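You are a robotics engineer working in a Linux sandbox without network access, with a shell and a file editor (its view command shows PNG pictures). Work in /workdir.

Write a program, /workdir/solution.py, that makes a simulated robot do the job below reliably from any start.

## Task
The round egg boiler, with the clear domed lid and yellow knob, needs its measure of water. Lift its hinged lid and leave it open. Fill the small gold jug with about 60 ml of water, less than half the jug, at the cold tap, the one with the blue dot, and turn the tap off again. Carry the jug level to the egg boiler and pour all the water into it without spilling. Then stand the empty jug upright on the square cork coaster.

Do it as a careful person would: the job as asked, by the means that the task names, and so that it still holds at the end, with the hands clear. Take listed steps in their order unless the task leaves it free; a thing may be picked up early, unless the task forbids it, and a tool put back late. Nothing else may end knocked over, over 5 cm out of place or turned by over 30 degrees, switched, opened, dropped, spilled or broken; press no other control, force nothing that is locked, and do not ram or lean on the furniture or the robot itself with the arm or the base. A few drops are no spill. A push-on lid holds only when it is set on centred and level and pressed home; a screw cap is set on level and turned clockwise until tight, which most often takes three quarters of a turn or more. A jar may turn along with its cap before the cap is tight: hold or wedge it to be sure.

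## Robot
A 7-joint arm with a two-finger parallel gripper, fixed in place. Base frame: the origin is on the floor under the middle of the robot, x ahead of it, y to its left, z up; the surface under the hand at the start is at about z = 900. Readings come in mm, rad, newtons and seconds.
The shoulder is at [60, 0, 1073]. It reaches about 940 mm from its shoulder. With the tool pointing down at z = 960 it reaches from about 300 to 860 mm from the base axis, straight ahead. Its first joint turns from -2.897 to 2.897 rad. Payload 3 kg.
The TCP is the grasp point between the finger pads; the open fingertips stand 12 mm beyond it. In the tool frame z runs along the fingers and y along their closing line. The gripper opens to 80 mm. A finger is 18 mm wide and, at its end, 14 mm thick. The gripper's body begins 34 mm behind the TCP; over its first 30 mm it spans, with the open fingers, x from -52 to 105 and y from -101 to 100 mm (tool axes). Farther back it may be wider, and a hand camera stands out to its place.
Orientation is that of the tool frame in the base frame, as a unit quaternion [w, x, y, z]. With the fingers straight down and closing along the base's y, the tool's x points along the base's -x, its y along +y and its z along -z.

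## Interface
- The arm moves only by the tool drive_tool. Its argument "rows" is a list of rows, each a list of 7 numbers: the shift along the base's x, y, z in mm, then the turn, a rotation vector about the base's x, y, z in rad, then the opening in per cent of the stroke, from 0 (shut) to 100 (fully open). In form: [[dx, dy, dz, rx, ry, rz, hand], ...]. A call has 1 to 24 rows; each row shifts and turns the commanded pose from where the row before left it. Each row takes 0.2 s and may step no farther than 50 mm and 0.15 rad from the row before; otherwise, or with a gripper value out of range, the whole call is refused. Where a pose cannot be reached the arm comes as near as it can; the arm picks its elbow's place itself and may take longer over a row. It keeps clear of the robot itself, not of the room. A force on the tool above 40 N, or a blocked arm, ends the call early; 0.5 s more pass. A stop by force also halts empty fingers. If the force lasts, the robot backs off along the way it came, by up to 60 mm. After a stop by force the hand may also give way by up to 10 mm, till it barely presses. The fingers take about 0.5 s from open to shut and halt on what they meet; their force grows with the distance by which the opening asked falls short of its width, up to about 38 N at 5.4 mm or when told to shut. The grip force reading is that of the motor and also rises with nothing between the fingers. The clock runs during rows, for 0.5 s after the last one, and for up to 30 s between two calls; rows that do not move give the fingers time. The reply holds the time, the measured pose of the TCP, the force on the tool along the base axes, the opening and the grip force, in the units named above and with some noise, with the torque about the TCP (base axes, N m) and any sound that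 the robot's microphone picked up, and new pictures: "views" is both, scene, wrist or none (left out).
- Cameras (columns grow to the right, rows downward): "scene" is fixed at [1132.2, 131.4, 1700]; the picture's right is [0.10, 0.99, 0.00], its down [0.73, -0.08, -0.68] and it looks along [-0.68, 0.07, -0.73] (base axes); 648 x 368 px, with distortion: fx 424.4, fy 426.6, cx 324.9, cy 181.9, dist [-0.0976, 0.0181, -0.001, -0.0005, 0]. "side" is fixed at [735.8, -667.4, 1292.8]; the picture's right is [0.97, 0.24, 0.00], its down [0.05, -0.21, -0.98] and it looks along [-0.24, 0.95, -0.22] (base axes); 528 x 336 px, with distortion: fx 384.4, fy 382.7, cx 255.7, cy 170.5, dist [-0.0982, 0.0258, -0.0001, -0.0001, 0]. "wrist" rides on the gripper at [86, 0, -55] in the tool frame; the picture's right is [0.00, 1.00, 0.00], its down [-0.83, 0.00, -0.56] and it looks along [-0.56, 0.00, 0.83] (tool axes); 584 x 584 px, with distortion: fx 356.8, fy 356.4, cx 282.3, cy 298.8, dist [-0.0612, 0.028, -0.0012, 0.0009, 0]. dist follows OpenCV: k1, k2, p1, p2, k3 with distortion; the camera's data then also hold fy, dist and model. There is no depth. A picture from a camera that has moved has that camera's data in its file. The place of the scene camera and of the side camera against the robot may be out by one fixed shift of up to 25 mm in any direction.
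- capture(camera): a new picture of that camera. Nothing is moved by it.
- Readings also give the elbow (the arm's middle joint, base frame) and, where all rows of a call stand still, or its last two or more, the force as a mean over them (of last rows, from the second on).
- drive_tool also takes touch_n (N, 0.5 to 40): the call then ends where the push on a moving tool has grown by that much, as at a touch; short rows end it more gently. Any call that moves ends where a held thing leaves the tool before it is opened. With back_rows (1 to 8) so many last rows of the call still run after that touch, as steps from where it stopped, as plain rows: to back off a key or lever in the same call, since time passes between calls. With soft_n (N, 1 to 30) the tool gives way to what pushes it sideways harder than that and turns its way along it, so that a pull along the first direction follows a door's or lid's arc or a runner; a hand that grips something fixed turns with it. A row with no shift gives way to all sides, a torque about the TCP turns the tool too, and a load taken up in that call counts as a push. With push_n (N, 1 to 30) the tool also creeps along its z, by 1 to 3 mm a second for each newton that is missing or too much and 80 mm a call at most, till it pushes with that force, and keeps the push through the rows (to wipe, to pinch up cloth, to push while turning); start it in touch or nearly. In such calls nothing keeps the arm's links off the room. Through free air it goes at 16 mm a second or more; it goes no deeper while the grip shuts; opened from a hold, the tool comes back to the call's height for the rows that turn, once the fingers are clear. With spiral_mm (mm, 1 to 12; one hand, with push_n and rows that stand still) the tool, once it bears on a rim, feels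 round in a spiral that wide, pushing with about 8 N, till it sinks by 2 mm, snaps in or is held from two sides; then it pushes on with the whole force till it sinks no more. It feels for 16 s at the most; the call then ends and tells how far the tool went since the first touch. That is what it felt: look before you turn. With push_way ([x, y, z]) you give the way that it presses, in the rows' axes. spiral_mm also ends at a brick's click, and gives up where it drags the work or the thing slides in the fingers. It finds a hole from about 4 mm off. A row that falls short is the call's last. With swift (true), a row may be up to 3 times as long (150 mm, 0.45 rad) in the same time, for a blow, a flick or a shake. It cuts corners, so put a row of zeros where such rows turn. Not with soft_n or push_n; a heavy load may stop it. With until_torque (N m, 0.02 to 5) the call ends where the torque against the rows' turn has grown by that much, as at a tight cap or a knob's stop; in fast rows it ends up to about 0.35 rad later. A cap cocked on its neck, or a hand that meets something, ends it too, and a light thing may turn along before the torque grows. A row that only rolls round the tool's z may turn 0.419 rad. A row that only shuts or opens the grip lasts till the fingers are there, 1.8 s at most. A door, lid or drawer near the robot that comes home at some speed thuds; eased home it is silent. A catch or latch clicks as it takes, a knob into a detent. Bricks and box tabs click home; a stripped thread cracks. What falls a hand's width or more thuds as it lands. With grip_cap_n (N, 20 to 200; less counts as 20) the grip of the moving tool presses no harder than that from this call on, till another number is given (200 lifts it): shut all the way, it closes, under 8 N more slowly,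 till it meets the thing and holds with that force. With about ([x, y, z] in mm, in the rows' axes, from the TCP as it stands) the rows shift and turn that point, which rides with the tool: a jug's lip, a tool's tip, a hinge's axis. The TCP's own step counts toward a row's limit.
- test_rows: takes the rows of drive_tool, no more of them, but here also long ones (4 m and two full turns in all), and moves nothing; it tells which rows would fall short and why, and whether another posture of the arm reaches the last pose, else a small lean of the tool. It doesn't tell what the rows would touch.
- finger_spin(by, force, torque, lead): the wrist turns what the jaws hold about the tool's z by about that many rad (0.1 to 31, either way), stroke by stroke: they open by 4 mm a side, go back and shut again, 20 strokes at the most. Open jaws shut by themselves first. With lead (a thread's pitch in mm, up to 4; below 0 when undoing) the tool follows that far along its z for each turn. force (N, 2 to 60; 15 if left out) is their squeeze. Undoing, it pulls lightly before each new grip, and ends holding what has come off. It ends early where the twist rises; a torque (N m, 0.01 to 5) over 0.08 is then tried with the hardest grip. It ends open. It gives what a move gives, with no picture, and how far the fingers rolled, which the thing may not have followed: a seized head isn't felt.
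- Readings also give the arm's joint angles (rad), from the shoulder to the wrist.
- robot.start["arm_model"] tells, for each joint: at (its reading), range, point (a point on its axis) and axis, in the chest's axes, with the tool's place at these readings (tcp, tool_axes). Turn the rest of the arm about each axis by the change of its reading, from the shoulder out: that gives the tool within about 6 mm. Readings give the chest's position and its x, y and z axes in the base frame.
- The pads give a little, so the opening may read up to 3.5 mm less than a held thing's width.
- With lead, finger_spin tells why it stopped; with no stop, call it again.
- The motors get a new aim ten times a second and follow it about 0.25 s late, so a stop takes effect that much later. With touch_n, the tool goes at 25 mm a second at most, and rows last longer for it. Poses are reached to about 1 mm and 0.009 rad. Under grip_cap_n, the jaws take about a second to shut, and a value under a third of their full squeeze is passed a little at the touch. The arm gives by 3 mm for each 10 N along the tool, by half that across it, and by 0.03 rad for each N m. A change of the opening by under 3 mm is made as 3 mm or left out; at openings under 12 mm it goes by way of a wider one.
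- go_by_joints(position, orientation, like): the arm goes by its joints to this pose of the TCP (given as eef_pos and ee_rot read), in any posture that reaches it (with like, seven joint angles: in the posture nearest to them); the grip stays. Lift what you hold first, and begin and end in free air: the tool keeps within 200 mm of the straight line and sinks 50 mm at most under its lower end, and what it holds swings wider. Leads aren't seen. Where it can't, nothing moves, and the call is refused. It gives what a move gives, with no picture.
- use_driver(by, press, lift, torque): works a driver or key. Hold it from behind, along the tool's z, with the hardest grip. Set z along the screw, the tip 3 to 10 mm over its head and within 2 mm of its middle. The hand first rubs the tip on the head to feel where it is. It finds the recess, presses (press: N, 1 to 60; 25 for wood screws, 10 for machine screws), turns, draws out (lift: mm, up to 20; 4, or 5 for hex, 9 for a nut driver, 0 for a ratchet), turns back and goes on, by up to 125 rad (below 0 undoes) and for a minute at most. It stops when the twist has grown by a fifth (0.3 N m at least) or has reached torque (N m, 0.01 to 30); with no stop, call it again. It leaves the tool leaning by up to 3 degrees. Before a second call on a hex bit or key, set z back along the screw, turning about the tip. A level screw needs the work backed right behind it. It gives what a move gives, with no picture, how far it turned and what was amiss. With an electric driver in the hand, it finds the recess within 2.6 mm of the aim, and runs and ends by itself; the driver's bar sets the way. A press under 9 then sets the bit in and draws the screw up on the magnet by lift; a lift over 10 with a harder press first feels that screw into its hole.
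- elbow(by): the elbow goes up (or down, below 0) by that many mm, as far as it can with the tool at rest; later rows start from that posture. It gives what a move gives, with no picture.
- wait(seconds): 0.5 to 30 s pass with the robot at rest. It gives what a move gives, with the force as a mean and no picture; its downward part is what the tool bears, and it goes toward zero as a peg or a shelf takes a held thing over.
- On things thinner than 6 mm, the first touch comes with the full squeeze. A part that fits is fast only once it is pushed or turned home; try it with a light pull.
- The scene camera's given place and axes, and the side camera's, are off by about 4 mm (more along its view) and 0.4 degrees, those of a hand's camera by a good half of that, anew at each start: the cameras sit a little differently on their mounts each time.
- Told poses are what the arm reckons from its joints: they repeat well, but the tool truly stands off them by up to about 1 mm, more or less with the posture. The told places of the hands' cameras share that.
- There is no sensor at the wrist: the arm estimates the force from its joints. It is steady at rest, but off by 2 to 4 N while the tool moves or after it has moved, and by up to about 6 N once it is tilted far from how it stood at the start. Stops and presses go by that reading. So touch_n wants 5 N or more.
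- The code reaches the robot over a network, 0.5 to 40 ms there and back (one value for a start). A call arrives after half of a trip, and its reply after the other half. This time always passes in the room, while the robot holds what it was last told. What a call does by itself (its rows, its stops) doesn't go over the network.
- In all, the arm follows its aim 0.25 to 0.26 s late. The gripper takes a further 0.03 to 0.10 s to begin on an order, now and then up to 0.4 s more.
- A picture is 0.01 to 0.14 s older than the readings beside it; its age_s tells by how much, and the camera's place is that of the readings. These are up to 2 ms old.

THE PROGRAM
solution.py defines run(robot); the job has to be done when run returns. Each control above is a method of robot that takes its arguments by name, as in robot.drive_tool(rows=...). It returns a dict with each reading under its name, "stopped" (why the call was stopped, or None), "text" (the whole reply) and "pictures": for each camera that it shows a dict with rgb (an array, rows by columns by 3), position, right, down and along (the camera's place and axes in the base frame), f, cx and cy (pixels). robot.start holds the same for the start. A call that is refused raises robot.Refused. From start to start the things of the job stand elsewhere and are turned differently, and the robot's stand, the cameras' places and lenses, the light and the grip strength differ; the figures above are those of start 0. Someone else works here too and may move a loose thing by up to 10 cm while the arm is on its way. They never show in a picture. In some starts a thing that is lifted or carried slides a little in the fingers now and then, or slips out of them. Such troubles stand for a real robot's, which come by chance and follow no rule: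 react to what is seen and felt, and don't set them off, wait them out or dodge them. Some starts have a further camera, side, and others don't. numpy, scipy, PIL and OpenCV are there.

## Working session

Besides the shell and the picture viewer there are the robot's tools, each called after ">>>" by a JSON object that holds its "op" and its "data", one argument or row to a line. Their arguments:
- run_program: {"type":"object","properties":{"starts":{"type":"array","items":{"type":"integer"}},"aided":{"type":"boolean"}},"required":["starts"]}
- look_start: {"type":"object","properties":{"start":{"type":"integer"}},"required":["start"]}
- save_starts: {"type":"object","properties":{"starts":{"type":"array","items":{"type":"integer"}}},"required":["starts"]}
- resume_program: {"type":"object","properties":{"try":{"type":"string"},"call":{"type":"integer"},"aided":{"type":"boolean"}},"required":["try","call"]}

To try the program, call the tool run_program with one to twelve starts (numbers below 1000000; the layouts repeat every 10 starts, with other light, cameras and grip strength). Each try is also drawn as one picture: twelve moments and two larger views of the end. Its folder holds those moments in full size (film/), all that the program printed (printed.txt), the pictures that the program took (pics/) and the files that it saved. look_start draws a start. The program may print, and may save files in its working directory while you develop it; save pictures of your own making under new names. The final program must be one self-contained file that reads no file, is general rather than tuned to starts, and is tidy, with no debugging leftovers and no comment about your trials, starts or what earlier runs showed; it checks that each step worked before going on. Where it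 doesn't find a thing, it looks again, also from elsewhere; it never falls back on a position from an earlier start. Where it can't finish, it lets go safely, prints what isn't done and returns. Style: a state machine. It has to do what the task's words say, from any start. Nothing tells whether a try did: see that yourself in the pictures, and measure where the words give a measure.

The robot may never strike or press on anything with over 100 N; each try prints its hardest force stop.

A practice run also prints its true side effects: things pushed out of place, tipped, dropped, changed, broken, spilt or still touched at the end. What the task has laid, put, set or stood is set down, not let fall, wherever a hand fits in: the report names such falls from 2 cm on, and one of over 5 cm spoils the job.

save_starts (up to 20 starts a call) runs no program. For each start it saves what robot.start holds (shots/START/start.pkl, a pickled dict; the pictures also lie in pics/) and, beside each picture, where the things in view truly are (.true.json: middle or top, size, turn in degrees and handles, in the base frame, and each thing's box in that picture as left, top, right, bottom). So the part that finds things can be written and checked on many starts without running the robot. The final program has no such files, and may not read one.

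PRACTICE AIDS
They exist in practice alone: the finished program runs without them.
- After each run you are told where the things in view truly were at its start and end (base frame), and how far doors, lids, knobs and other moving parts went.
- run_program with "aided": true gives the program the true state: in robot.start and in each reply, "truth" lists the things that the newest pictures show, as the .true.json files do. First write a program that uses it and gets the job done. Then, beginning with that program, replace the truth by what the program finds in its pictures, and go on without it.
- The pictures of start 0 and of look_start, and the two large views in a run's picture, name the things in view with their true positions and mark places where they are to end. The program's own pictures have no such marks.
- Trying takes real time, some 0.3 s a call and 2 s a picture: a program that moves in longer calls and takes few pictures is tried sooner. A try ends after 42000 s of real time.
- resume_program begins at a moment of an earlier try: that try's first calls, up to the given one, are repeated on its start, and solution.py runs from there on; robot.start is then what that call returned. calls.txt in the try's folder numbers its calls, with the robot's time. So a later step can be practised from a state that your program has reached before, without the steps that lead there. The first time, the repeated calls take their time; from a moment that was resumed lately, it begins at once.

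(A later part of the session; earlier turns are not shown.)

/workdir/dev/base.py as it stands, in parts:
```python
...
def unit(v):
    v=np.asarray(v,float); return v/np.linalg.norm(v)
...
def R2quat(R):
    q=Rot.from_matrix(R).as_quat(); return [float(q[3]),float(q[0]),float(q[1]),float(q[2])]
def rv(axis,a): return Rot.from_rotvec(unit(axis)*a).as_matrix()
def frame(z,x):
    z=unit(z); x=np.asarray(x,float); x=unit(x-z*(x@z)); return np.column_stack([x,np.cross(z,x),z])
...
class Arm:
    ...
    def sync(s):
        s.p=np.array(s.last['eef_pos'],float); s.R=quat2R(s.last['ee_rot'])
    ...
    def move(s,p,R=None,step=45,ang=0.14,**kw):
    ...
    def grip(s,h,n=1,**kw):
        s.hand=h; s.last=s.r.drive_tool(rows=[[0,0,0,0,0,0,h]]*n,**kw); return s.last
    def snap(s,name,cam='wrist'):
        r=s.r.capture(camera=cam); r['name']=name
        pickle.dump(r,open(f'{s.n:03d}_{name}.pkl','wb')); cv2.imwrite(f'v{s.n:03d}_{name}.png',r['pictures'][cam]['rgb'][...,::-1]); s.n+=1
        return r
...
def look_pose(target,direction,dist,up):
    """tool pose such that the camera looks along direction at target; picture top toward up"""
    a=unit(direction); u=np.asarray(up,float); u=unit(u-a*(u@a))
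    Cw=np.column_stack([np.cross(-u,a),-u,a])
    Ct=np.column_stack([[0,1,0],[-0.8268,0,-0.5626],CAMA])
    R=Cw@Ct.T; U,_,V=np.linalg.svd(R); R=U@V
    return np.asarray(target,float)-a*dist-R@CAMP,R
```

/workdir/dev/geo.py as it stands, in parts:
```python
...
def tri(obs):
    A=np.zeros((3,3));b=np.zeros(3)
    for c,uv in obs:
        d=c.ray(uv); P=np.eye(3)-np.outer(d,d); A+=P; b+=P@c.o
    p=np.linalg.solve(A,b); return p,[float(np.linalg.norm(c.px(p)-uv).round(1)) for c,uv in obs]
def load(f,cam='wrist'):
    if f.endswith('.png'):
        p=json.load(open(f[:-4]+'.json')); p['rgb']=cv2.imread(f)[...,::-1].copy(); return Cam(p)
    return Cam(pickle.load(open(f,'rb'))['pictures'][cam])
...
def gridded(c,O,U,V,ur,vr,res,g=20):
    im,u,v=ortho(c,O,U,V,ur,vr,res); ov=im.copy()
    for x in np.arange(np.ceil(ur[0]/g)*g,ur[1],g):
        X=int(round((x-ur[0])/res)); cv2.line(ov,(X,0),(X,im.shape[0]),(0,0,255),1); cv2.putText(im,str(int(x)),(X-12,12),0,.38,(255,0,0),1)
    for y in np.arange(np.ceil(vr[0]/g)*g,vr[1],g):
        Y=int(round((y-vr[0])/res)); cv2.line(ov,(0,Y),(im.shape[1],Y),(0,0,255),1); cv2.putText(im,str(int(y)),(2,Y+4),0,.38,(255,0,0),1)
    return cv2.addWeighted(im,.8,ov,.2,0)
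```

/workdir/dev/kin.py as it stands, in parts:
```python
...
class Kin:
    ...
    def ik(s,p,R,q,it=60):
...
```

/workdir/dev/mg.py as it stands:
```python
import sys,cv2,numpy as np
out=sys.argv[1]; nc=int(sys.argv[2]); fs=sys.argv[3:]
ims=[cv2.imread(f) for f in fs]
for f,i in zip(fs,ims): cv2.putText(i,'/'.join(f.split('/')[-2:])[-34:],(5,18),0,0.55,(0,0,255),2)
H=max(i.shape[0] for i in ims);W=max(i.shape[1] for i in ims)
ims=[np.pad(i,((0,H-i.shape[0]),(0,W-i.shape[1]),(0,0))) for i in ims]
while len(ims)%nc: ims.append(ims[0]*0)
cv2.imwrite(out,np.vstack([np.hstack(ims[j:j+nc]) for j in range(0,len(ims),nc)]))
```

View /workdir/dev/m.png

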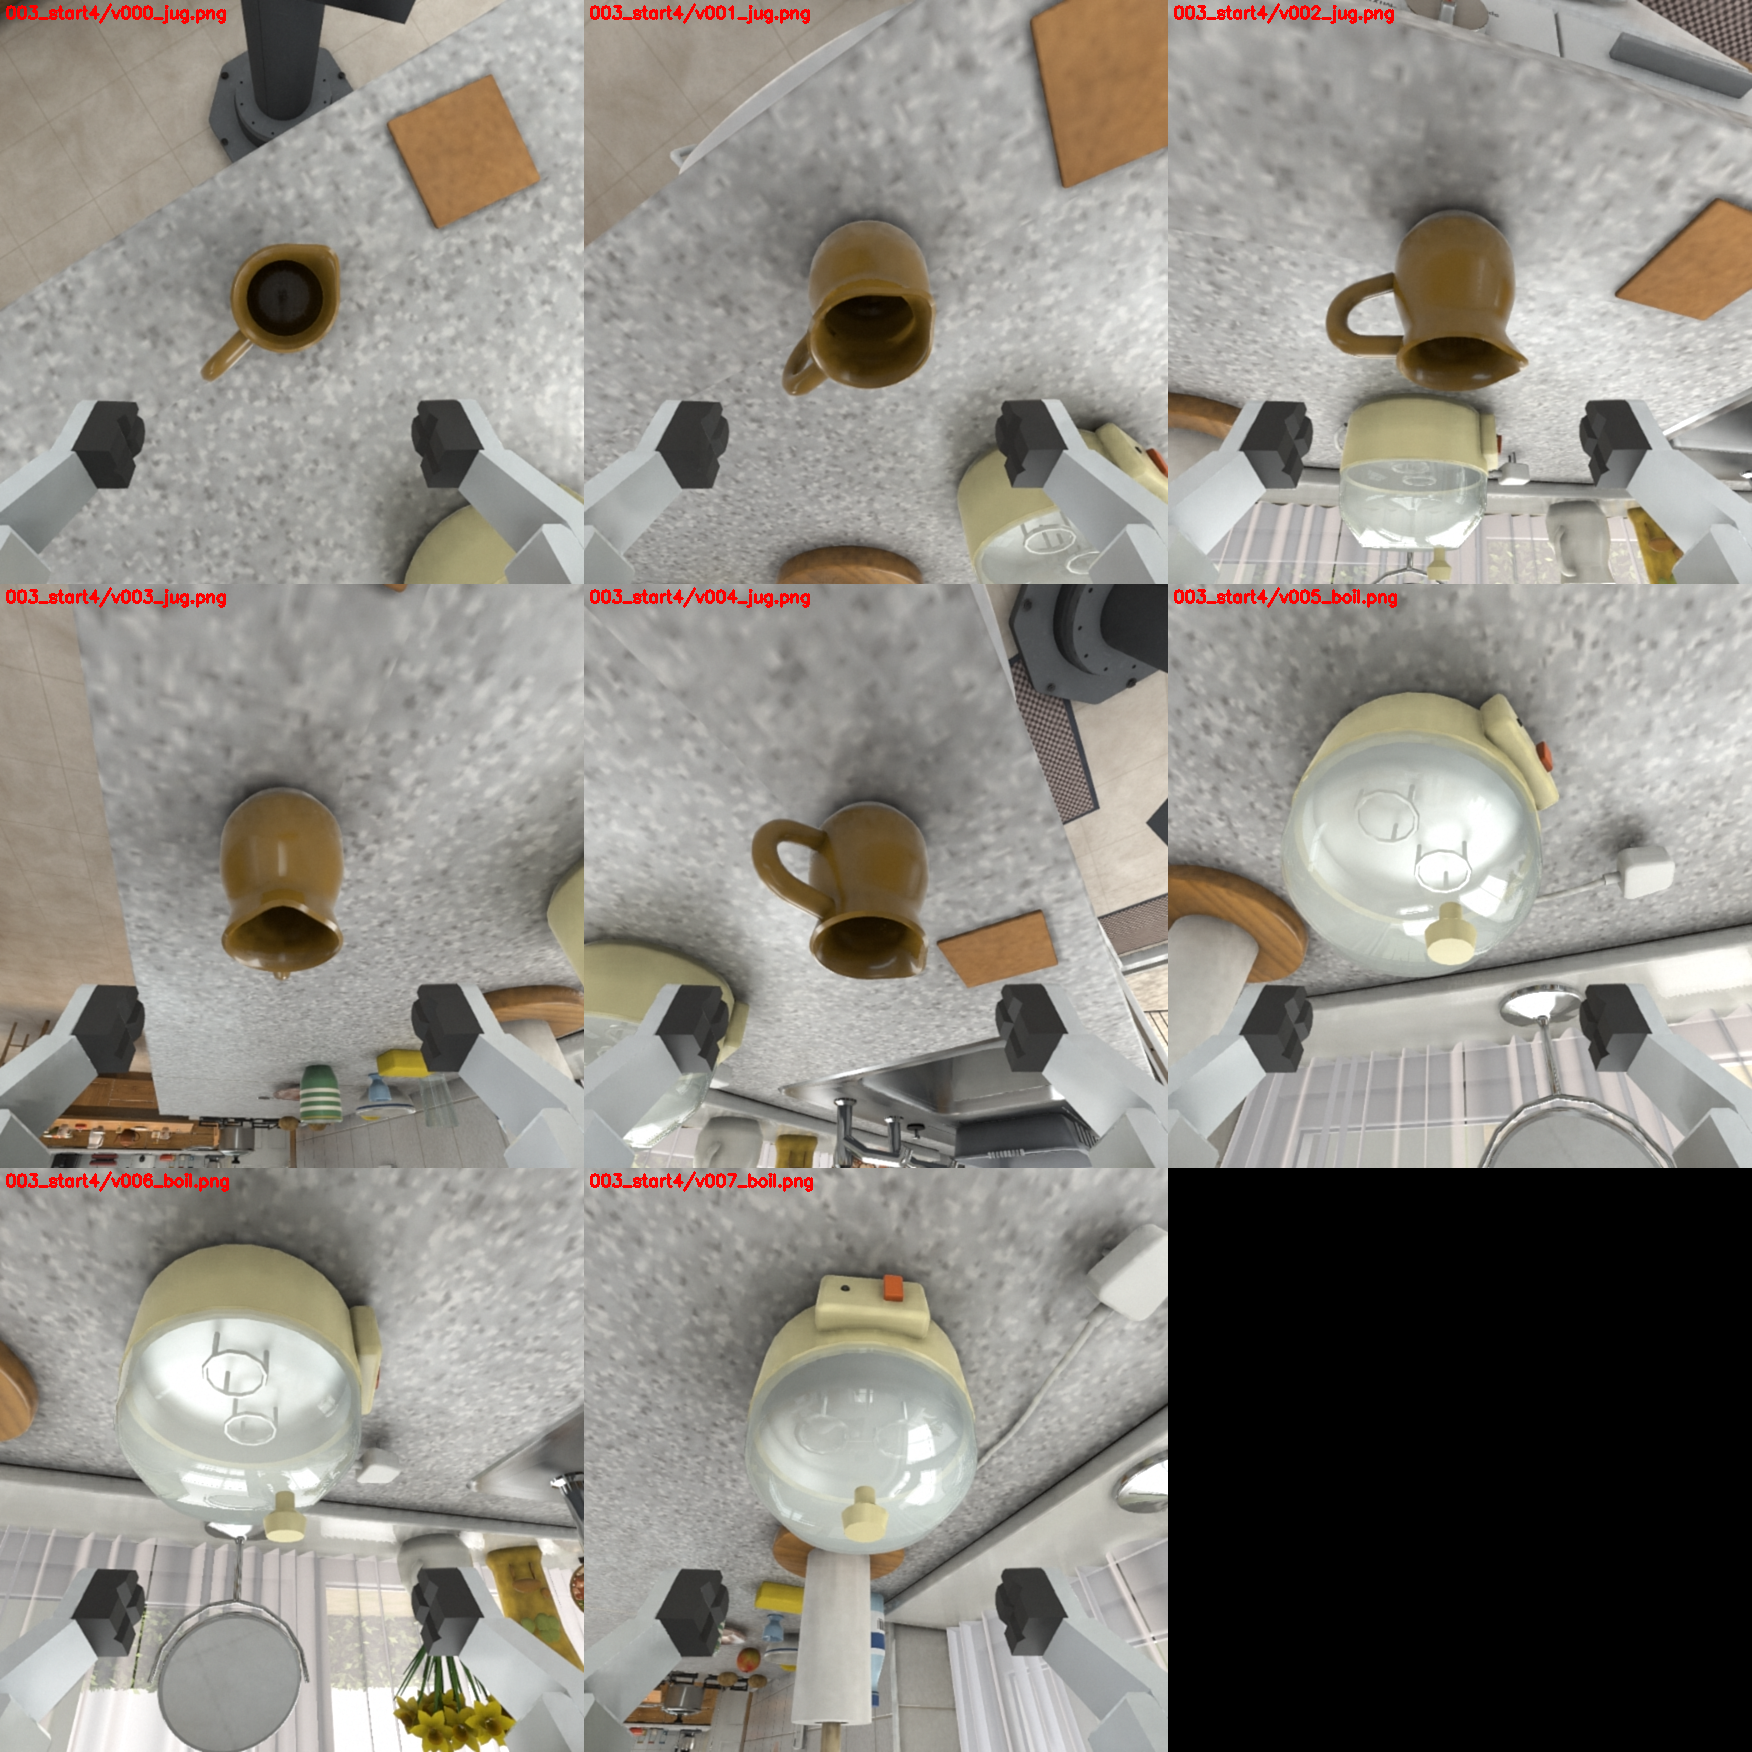

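View /workdir/runs/003_start4/film.png

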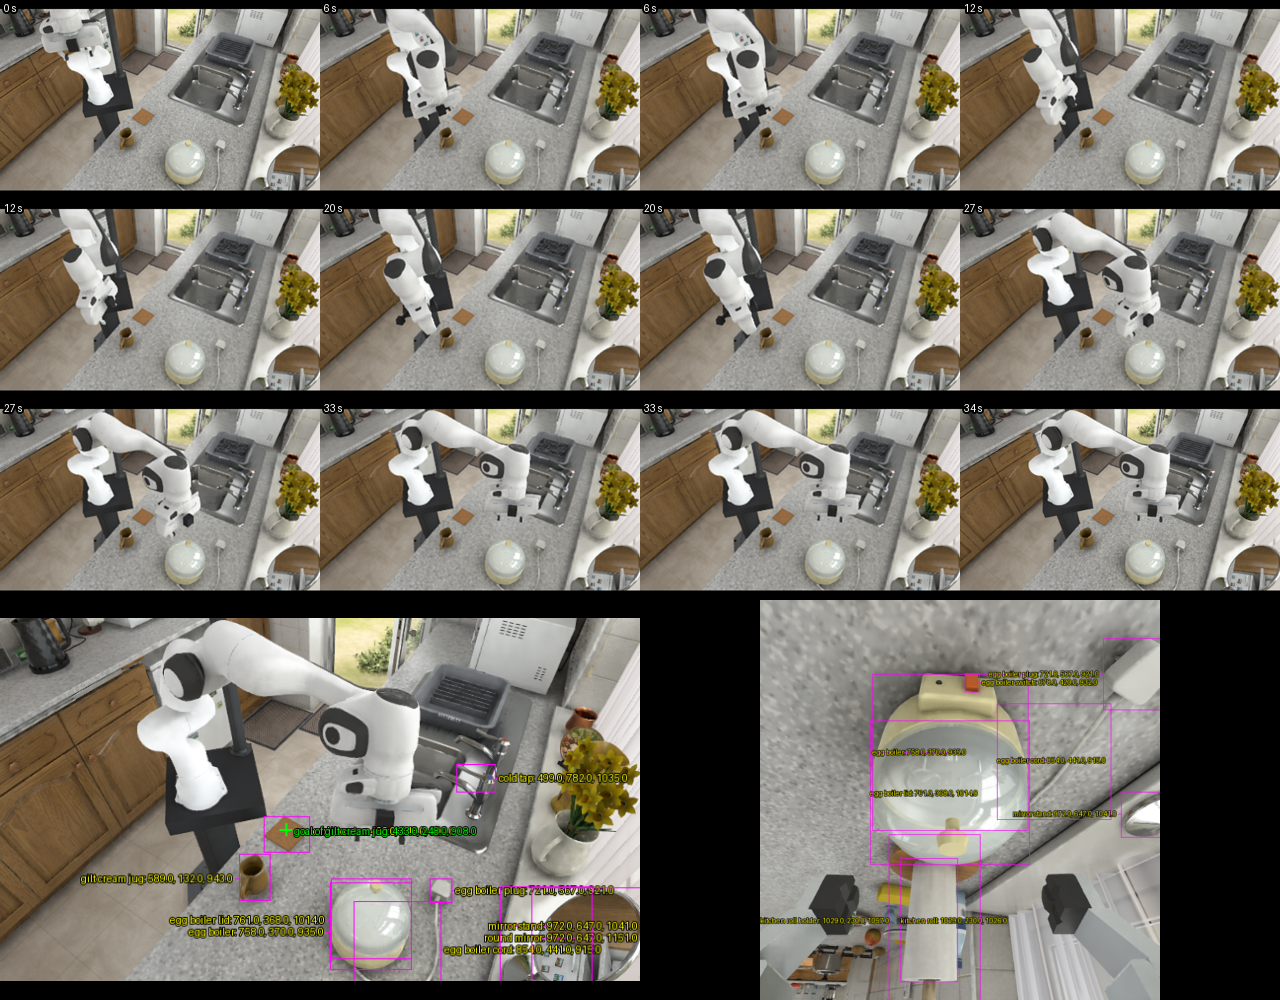

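```bash
cd /workdir/dev; cat > t3.py <<'E'
from geo import *
fs=sorted(glob.glob('../runs/003_start4/0*.pkl'))
C=[load(f) for f in fs]
h=np.array([np.cos(np.radians(-31)),np.sin(np.radians(-31)),0]); s=np.array([-h[1],h[0],0])
c=np.array([589,132,0])-h*15
a=gridded(C[2],c,h,[0,0,-1],(-60,90),(-1020,-870),0.2,10)
b=gridded(C[0],c+[0,0,984],h,s,(-60,90),(-75,75),0.2,10)
cv2.imwrite('m.png',np.hstack([a,b]))
f=np.array([-0.9,0.43,0]); k=np.array([736,380,0])
a=gridded(C[6],k,f,[0,0,-1],(-130,100),(-1110,-880),0.3,10)
b=gridded(C[7],k,[0.43,0.9,0],[0,0,-1],(-115,115),(-1110,-880),0.3,10)
cv2.imwrite('m2.png',np.hstack([a,b]))
print(tri([(C[5],(1450-1168,950-584)),(C[6],(285,1533-1168)),(C[7],(865-584,1530-1168))]))
print(tri([(C[5],(1544-1168,757-584)),(C[7],(893-584,1288-1168))]))
print(tri([(C[5],(1444-1168,871-584)),(C[6],(250,1429-1168))]))
print(tri([(C[5],(1389-1168,816-584)),(C[6],(235,1372-1168))]))
E
python3 t3.py
```

```text
(array([ 735.088642  ,  379.13166639, 1064.61237562]), [1.2, 0.3, 0.7])
(array([676.54767803, 419.31649921, 931.58283067]), [1.5, 1.6])
(array([775.40841224, 394.61519299, 965.58209661]), [0.7, 0.7])
(array([750.79772815, 340.67452628, 962.06064771]), [0.4, 0.4])
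```

View /workdir/dev/m.png

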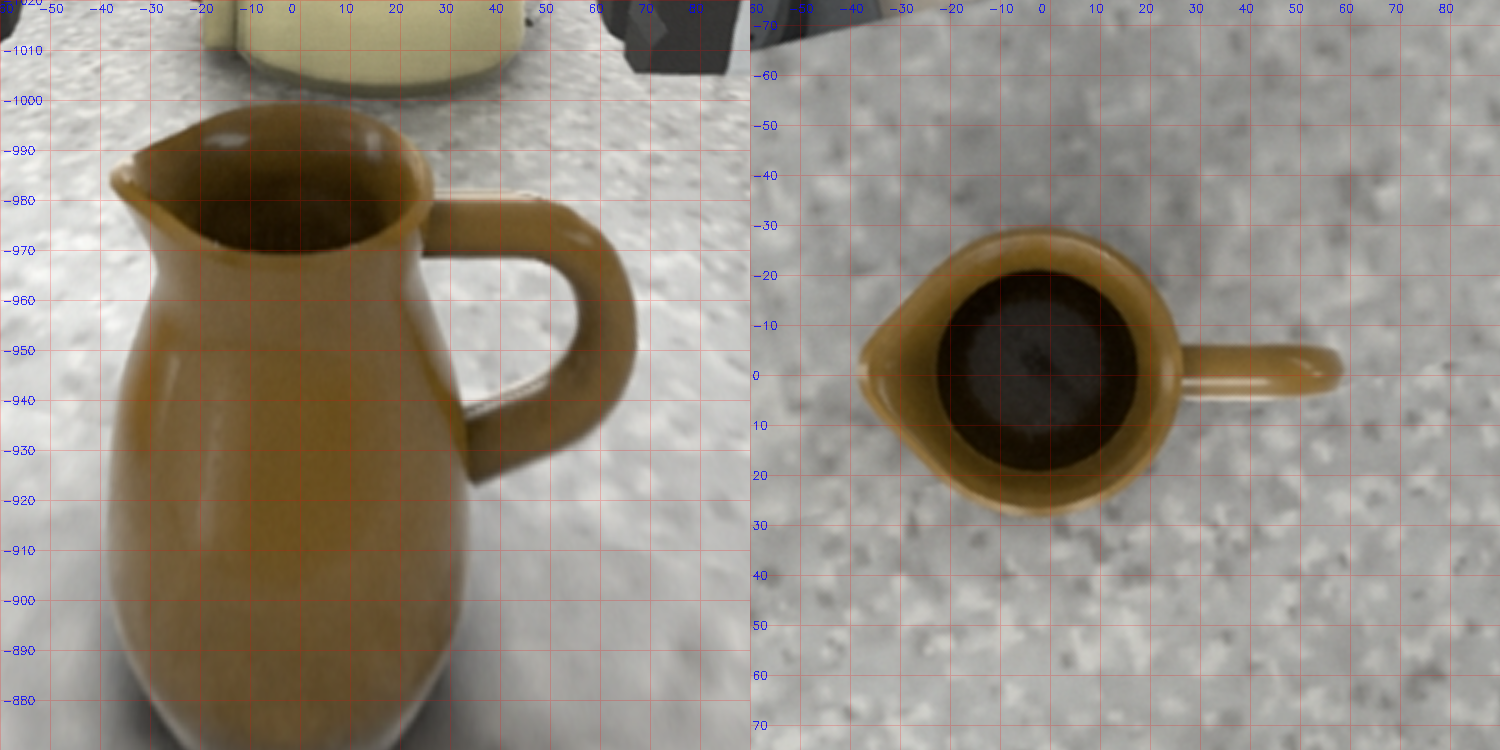

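View /workdir/dev/m2.png

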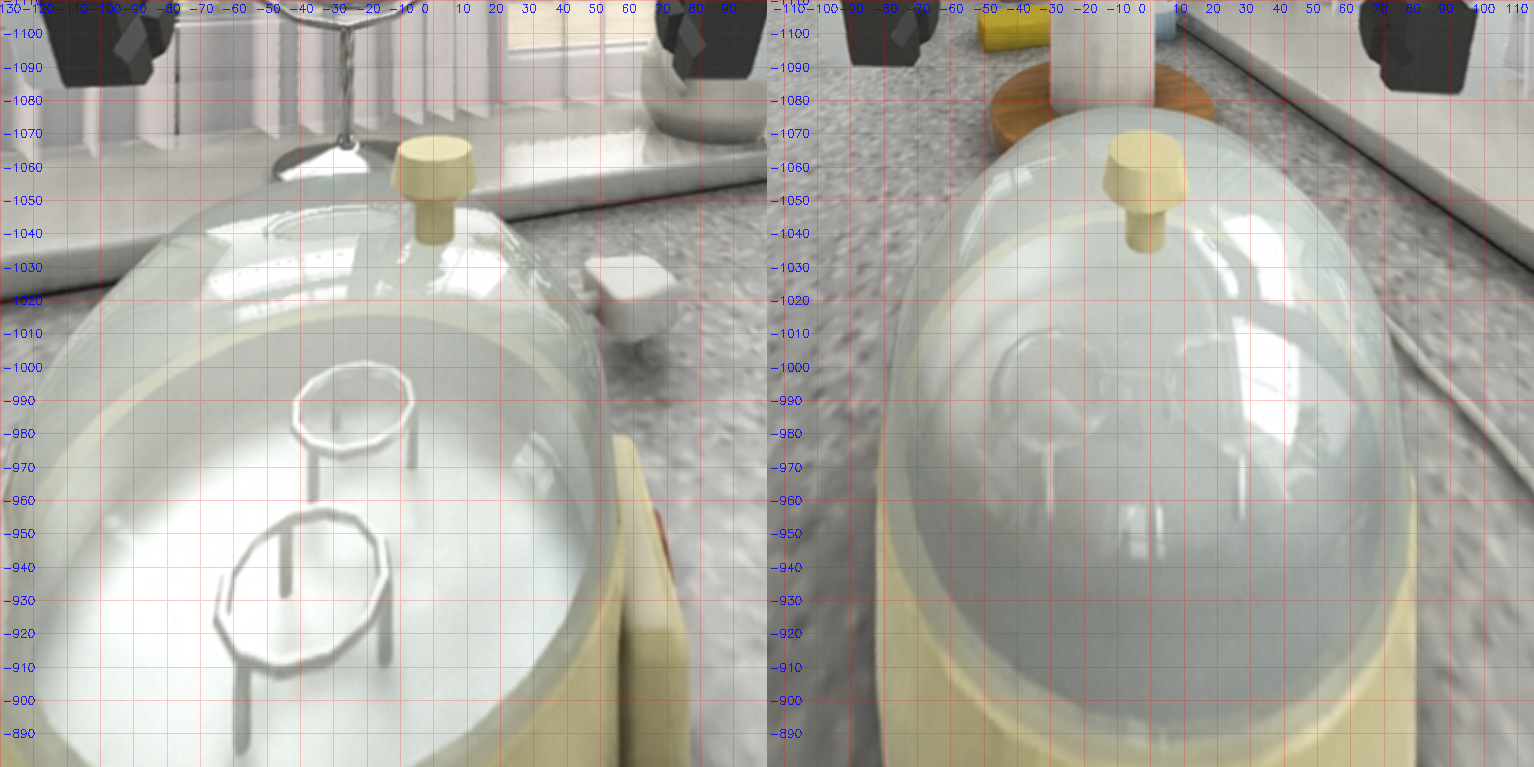

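```bash
cd /workdir; cat > dev/e3.py <<'E'
def short(r): return ' '.join(f"{k}={r.get(k)}" for k in ['t','eef_pos','force','torque','grip_width','grip_force','stopped'])+' '+' | '.join(l for l in r['text'].split('\n') if not l.startswith(('t:','eef','ee_','force:','torque:','grip_','joint','elbow','chest')))
def tr(r,n):
    for t in r.get('truth',[]):
        if t['name']==n: return t
def run(robot):
    a=Arm(robot); k=Kin(robot.start)
    l=tr(robot.start,'egg boiler lid'); kn=np.array(l['handles'][0]); pv=np.array(l['pivot']); ax=unit(l['axis'])
    b=np.cross(ax,Z)
    def pose(th,tilt,back=0):
        Q=rv(ax,np.radians(th)); p=pv+Q@(kn-pv); R=rv(ax,np.radians(-tilt))@frame(-Z,-b)
        return p-R[:,2]*back,R
    a.hand=60
    p,R=pose(0,0,60); a.move([p[0],p[1],1200],R); a.move(p,R); a.move(*pose(0,0),step=15); a.grip(0,grip_cap_n=20); print(short(a.last))
    th0=0
    for th in [25,50,70,85]:
        for t in np.arange(th0+5,th+1,5):
            a.move(*pose(t,-max(0,t-55))); print(t,short(a.last))
        th0=th
        a.grip(60); r=robot.wait(seconds=2); r=a.snap('lid'); print(tr(r,'egg boiler lid'),tr(r,'egg boiler'))
        now=tr(r,'egg boiler lid')['now']
        if abs(now-th)>3:
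            print('moved',now); th0=now
            a.move(*pose(th,-max(0,th-55),50)); 
            if now>80: break
            a.move(*pose(now,-max(0,now-55),50));a.move(*pose(now,-max(0,now-55)),step=15)
        a.grip(0)
    a.grip(60); a.move(a.p-a.R[:,2]*50); a.move(a.p+[0,0,100])
    a.move(*look_pose(kn-[0,0,100],b*.5-Z,330,-b)); a.snap('open')
    a.snap('sc','scene')
E
cat dev/base.py dev/kin.py dev/e3.py > solution.py
```

```text
(no output)
```

>>> {"op": "run_program", "data": {
  "starts": [6],
  "aided": true
}}

```text
start 6: the program ran to its end; ended at 52 s after 51 calls; force stops 0; side effects: none; picture: runs/004_start6/film.png
truly, at the start (base frame, mm): egg boiler lid middle [554.0, 437.0, 1014.0], turned to -0.0 degrees (shut 0.0, open 95.0); gilt cream jug middle [297.0, 351.0, 943.0], turned -46.0 degrees; egg boiler middle [550.0, 437.0, 935.0], turned -88.0 degrees; cork coaster middle [143.0, 354.0, 902.0], turned 155.0 degrees
truly, at the end (base frame, mm): egg boiler lid middle [638.0, 441.0, 1071.0], turned to 58.4 degrees (shut 0.0, open 95.0); gilt cream jug middle [297.0, 351.0, 943.0], turned -46.0 degrees; egg boiler middle [555.0, 437.0, 935.0], turned -87.0 degrees; cork coaster middle [143.0, 354.0, 902.0], turned 155.0 degrees; egg boiler switch middle [461.0, 445.0, 932.0], turned to 0.0 degrees (shut 0.0, open 18.0); egg boiler plug middle [509.0, 637.0, 922.0], turned 45.0 degrees; egg boiler cord middle [655.0, 545.0, 916.0]; kitchen roll middle [817.0, 300.0, 1026.0], turned 45.0 degrees; round mirror middle [760.0, 718.0, 1151.0], turned to -0.0 degrees (shut -25.0, open 15.0)
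truly, parts that move: egg boiler lid turns from 0 (shut) to 95 (open) degrees: -0 at the start, -0 to 59.8 on the way, 58.4 at the end; egg boiler switch turns from 0 (shut) to 18 (open) degrees: 0 at the start, 0 to 0 on the way, 0 at the end; round mirror turns from -25 (shut) to 15 (open) degrees: -0 at the start, -0 to -0 on the way, -0 at the end; soap drawer slides from 0 (shut) to 180 (open) mm: 0 at the start, 0 to 0 on the way, 0 at the end; second net curtain turns from -4 (shut) to 80 (open) degrees: -0 at the start, -0 to -0 on the way, -0 at the end; first net curtain turns from -4 (shut) to 80 (open) degrees: -0 at the start, -0 to -0 on the way, -0 at the end
.0]], 'moves': 'turns', 'axis': [-0.04, 1.0, 0.0], 'pivot': [648.0, 441.0, 972.0], 'now': 59.3, 'shut_open': [0.0, 95.0]} {'name': 'egg boiler', 'centre': [554.0, 437.0, 935.0], 'size': [170.0, 182.0, 70.0], 'yaw': -88.0, 'tilt': 0, 'foot_top_z': [900.0, 970.0]}
moved 59.3
short 88.55118517276762 t: 43.5
eef_pos: [660.0, 440.5, 1117.0]
ee_rot: [-0.045, -0.019, 0.999, 0.0]
force: [0.8, 0.1, 0.0]
torque: [0.05, 0.04, 0.0]
grip_width: 48.5
grip_force: 0.1
joint angles: [0.576, 0.97, 0.154, 0.435, -0.073, 1.812, 0.614]
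elbow: [310.1, 178.0, 1184.0]
out of reach, approached as far as the arm can: row 1 (row 1: the arm is stretched; short by 22.0 mm and 0.105 rad)
joints allow a turn about the tool's z of: [1.396, -4.363]
chest position: [-0.0, 0.2, 1073.0]
chest axes: [[1.0, 0.0, 0.0], [0.0, 1.0, 0.0], [0.0, 0.0, 1.0]]
short 48.004304303070626 t: 44.3
eef_pos: [659.4, 439.9, 1119.9]
ee_rot: [-0.044, -0.019, 0.999, 0.001]
force: [0.0, 1.4, 0.0]
torque: [-0.16, -0.04, -0.05]
grip_width: 48.5
grip_force: 0.1
joint angles: [0.576, 0.972, 0.154, 0.424, -0.073, 1.82, 0.614]
elbow: [310.1, 178.0, 1184.0]
out of reach, approached as far as the arm can: row 1 (row 1: the arm is stretched; short by 23.0 mm and 0.0 rad)
joints allow a turn about the tool's z of: [1.396, -4.363]
chest position: [-0.0, 0.2, 1073.0]
chest axes: [[1.0, 0.0, 0.0], [0.0, 1.0, 0.0], [0.0, 0.0, 1.0]]
short 42.850658629539836 t: 48.6
eef_pos: [658.6, 441.7, 1125.1]
ee_rot: [-0.039, -0.019, 0.999, 0.001]
force: [0.5, -0.9, -0.1]
torque: [-0.04, 0.1, -0.08]
grip_width: 48.5
grip_force: 0.1
joint angles: [0.599, 0.941, 0.077, 0.466, -0.014, 1.799, 0.606]
elbow: [307.1, 177.0, 1193.0]
out of reach, approached as far as the arm can: row 1 (row 1: the arm is stretched; short by 17.0 mm and 0.0 rad)
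joints allow a turn about the tool's z of: [1.396, -4.363]
chest position: [-0.0, 0.2, 1073.0]
chest axes: [[1.0, 0.0, 0.0], [0.0, 1.0, 0.0], [0.0, 0.0, 1.0]]
short 97.51035842411821 t: 49.4
eef_pos: [657.7, 440.6, 1127.6]
ee_rot: [-0.039, -0.019, 0.999, 0.001]
force: [-1.5, -0.4, -1.4]
torque: [-0.04, -0.16, -0.03]
grip_width: 48.5
grip_force: 0.1
joint angles: [0.602, 0.97, 0.077, 0.403, -0.017, 1.831, 0.606]
elbow: [310.0, 178.9, 1183.1]
out of reach, approached as far as the arm can: row 1 (row 1: the arm is stretched; short by 31.0 mm and 0.0 rad)
joints allow a turn about the tool's z of: [1.396, -4.363]
chest position: [-0.0, 0.2, 1073.0]
chest axes: [[1.0, 0.0, 0.0], [0.0, 1.0, 0.0], [0.0, 0.0, 1.0]]
```

```bash
cd /workdir; grep -E "^[0-9]+ t=|^t=|^\{|moved" runs/004_start6/printed.txt | cut -c1-330; python3 dev/mg.py dev/m.png 3 runs/004_start6/v*.png runs/004_start6/film/0[358]*
```

```text
t=6.2 eef_pos=[525.7, 435.7, 1058.9] force=[0.4, 1.0, -0.2] torque=[-0.19, 0.08, 0.02] grip_width=25.2 grip_force=20.8 stopped=None mean force: [0.07, 1.27, -0.11]
5 t=6.9 eef_pos=[533.2, 436.0, 1068.4] force=[-4.3, -2.0, 0.7] torque=[0.0, -0.22, -0.05] grip_width=25.2 grip_force=20.7 stopped=None 
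10 t=7.7 eef_pos=[542.3, 436.4, 1077.9] force=[-2.1, -0.9, -1.4] torque=[-0.23, 0.0, -0.02] grip_width=25.2 grip_force=20.7 stopped=None 
15 t=8.4 eef_pos=[551.5, 436.8, 1086.3] force=[-2.0, -1.8, 0.3] torque=[-0.25, 0.04, -0.09] grip_width=25.2 grip_force=21.2 stopped=None 
20 t=9.1 eef_pos=[562.0, 437.3, 1094.1] force=[-1.1, 0.4, 0.3] torque=[-0.37, 0.0, -0.13] grip_width=25.2 grip_force=21.3 stopped=None 
25 t=9.9 eef_pos=[573.2, 437.5, 1100.9] force=[-3.3, -0.8, 0.6] torque=[-0.18, -0.18, -0.08] grip_width=25.2 grip_force=20.8 stopped=None 
{'name': 'egg boiler lid', 'centre': [581.0, 438.0, 1049.0], 'handles': [[574.0, 438.0, 1101.0]], 'moves': 'turns', 'axis': [-0.04, 1.0, 0.0], 'pivot': [644.0, 441.0, 972.0], 'now': 25.1, 'shut_open': [0.0, 95.0]} {'name': 'egg boiler', 'centre': [550.0, 437.0, 935.0], 'size': [170.0, 182.0, 70.0], 'yaw': -88.0, 'tilt': 0, 'foot
30 t=16.1 eef_pos=[584.8, 438.1, 1106.7] force=[-1.6, -0.5, 4.5] torque=[-0.15, 0.01, 0.0] grip_width=25.2 grip_force=16.7 stopped=None 
35 t=16.8 eef_pos=[596.2, 438.6, 1111.1] force=[-1.7, -1.8, 2.6] torque=[-0.03, 0.13, 0.1] grip_width=25.2 grip_force=16.4 stopped=None 
40 t=17.6 eef_pos=[608.6, 439.3, 1115.1] force=[-1.1, -1.5, 1.4] torque=[-0.11, 0.14, 0.03] grip_width=25.2 grip_force=16.7 stopped=None 
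45 t=18.3 eef_pos=[621.1, 439.9, 1117.6] force=[-2.2, -0.9, 1.1] torque=[-0.08, -0.04, 0.0] grip_width=25.2 grip_force=16.7 stopped=None 
50 t=19.0 eef_pos=[633.7, 440.4, 1119.3] force=[-2.1, 0.3, 3.9] torque=[-0.28, -0.09, 0.05] grip_width=25.2 grip_force=16.4 stopped=None 
{'name': 'egg boiler lid', 'centre': [620.0, 440.0, 1068.0], 'handles': [[636.0, 441.0, 1118.0]], 'moves': 'turns', 'axis': [-0.05, 1.0, 0.0], 'pivot': [645.0, 441.0, 972.0], 'now': 50.1, 'shut_open': [0.0, 95.0]} {'name': 'egg boiler', 'centre': [551.0, 437.0, 935.0], 'size': [170.0, 182.0, 70.0], 'yaw': -87.0, 'tilt': 0, 'foot
55 t=25.2 eef_pos=[646.8, 441.1, 1118.4] force=[-0.9, 0.1, 1.2] torque=[-0.05, -0.04, -0.09] grip_width=25.2 grip_force=17.2 stopped=None 
60 t=26.4 eef_pos=[659.6, 441.9, 1118.3] force=[0.3, 1.4, 1.1] torque=[-0.18, 0.06, -0.17] grip_width=25.2 grip_force=17.2 stopped=None 
65 t=27.2 eef_pos=[659.6, 441.9, 1118.3] force=[0.8, 2.2, 1.5] torque=[-0.2, 0.05, -0.13] grip_width=25.2 grip_force=17.1 stopped=None out of reach, approached as far as the arm can: row 1 (row 1: the arm is stretched; short by 13.0 mm and 0.087 rad)
70 t=27.9 eef_pos=[659.6, 441.9, 1118.3] force=[0.6, 2.2, 1.6] torque=[-0.18, 0.05, -0.16] grip_width=25.2 grip_force=17.1 stopped=None out of reach, approached as far as the arm can: row 1 (row 1: the arm is stretched; short by 13.0 mm and 0.087 rad)
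{'name': 'egg boiler lid', 'centre': [638.0, 441.0, 1071.0], 'handles': [[662.0, 443.0, 1118.0]], 'moves': 'turns', 'axis': [-0.05, 1.0, 0.0], 'pivot': [646.0, 442.0, 972.0], 'now': 59.8, 'shut_open': [0.0, 95.0]} {'name': 'egg boiler', 'centre': [553.0, 437.0, 935.0], 'size': [170.0, 182.0, 70.0], 'yaw': -87.0, 'tilt': 0, 'foot
moved 59.8
{'name': 'egg boiler lid', 'centre': [639.0, 440.0, 1071.0], 'handles': [[663.0, 441.0, 1118.0]], 'moves': 'turns', 'axis': [-0.04, 1.0, 0.0], 'pivot': [648.0, 441.0, 972.0], 'now': 59.3, 'shut_open': [0.0, 95.0]} {'name': 'egg boiler', 'centre': [554.0, 437.0, 935.0], 'size': [170.0, 182.0, 70.0], 'yaw': -88.0, 'tilt': 0, 'foot
moved 59.3
```

View /workdir/dev/m.png

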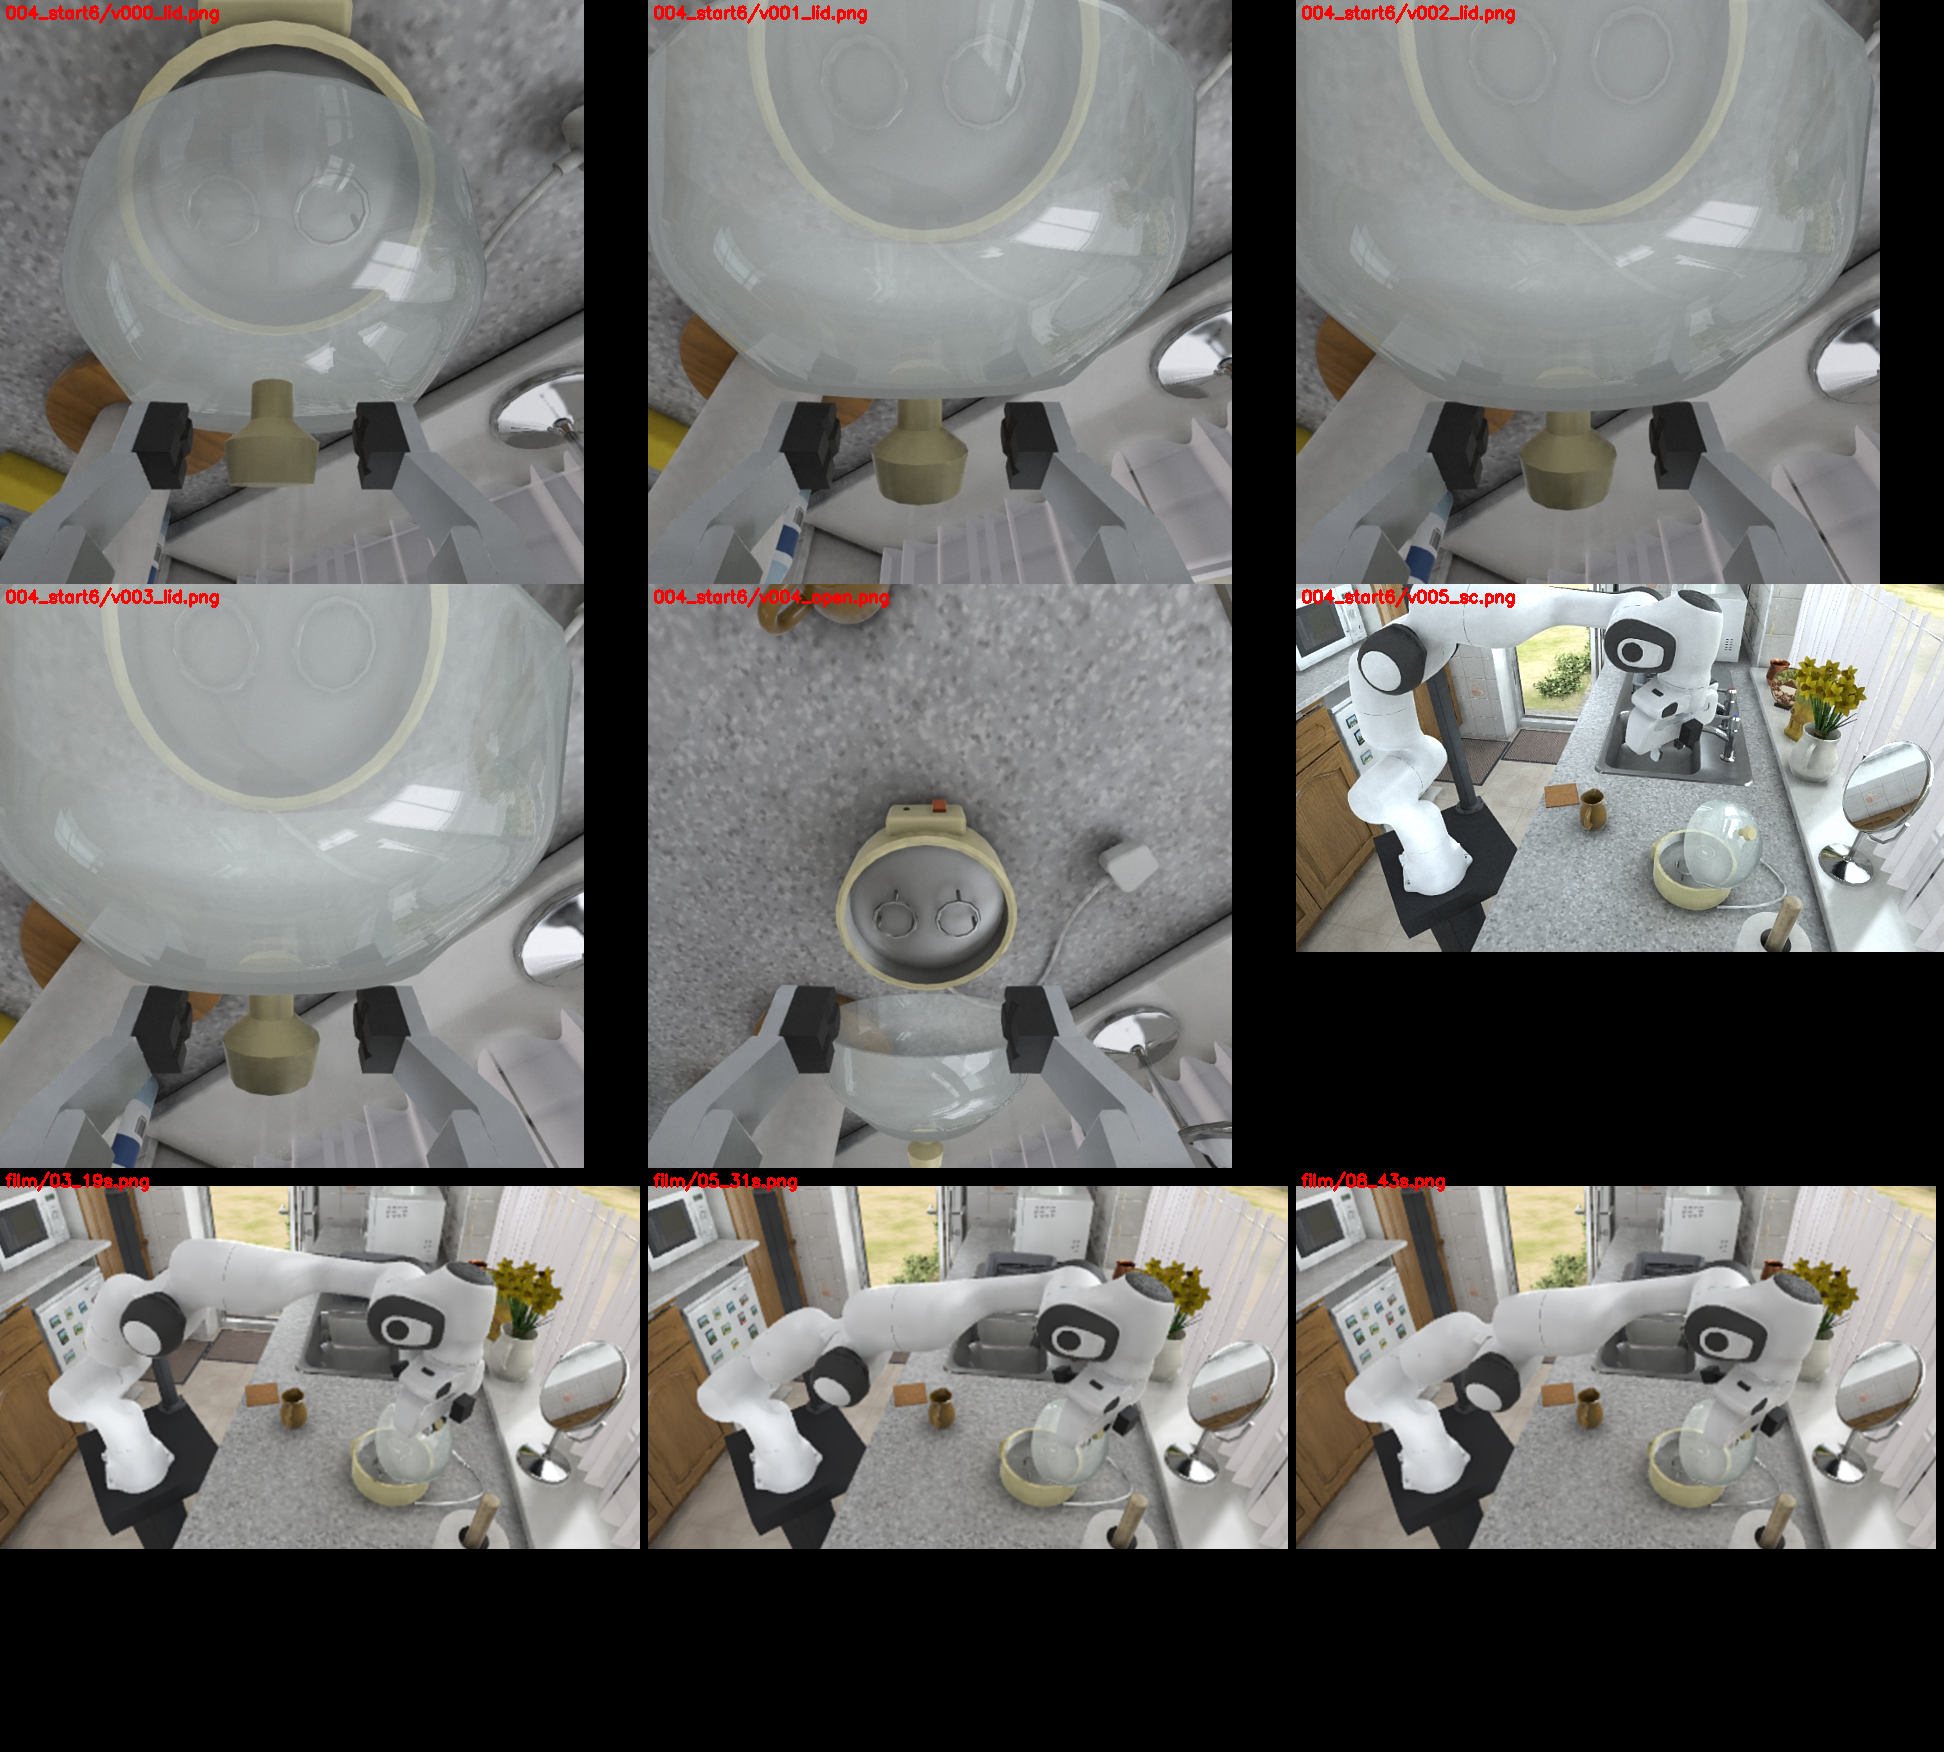

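```bash
cd /workdir; cat > dev/ex.py <<'E'
def short(r): return ' '.join(f"{k}={r.get(k)}" for k in ['t','eef_pos','force','torque','grip_width','grip_force','stopped'])+' '+' | '.join(l for l in r['text'].split('\n') if not l.startswith(('t:','eef','ee_','force:','torque:','grip_','joints a','elbow','chest')))
def tr(r,n):
    for t in r.get('truth',[]):
        if t['name']==n: return {k:v for k,v in t.items() if k not in('name','size','moves','shut_open')}
def az(d): return np.array([np.cos(np.radians(d)),np.sin(np.radians(d)),0])
def hpose(c,hd,t,r=56,h=70,back=0,top=True):
    """c foot centre, hd handle azimuth"""
    H=az(hd); t=np.radians(t); z=-H*np.sin(t)-Z*np.cos(t); R=frame(z,Z-H if top else H-Z)
    return np.array(c,float)+H*r+Z*h-z*back,R
E
cat > dev/e4.py <<'E'
def run(robot):
    a=Arm(robot); k=Kin(robot.start)
    J='gilt cream jug'
    j=tr(robot.start,J); c=np.array(j['centre'])-az(j['yaw'])*17.5; c[2]=900
    p,R=hpose(c,j['yaw'],45,back=120)
    q,e=k.ik(p,R,[0.5,0,0,2,0.5,1.5,-2]); print(q,e)
    a.last=robot.go_by_joints(position=list(p+[0,0,80]),orientation=R2quat(R),like=list(q)); print(short(a.last)); a.sync()
    a.hand=50; a.move(p,R); a.snap('pre')
    a.move(*hpose(c,j['yaw'],45),step=20); print(short(a.last)); a.snap('at')
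    a.grip(0,3); print(short(a.last)); print(tr(a.snap('grip'),J))
    a.move(a.p+[0,0,100],step=15); print(short(a.last)); print(short(robot.wait(seconds=2)));print(tr(a.snap('up'),J))
    out=np.array([100,816-137,740.])
    a.move(*hpose([60,600,1000],-115,45),step=25); print(short(a.last)); print(tr(a.snap('over'),J))
    a.move(*hpose([70,615,850],-115,45),step=20); print(short(a.last));
    a.move(*hpose(out+[0,0,20],-115,45),step=15); print(short(a.last)); print(tr(a.snap('in'),J))
    a.move(a.p-[0,0,40],step=3,touch_n=6); print(short(a.last)); print(tr(a.snap('down'),J))
    a.grip(50,3); print(tr(a.snap('rel'),J))
    a.move(a.p-a.R[:,2]*60,step=15); a.move(a.p+[-10,-30,200],step=25); print(short(a.last)); print(tr(a.snap('clear'),J))
    a.snap('sc','scene')
E
cat dev/base.py dev/kin.py dev/ex.py dev/e4.py > solution.py
```

```text
(no output)
```

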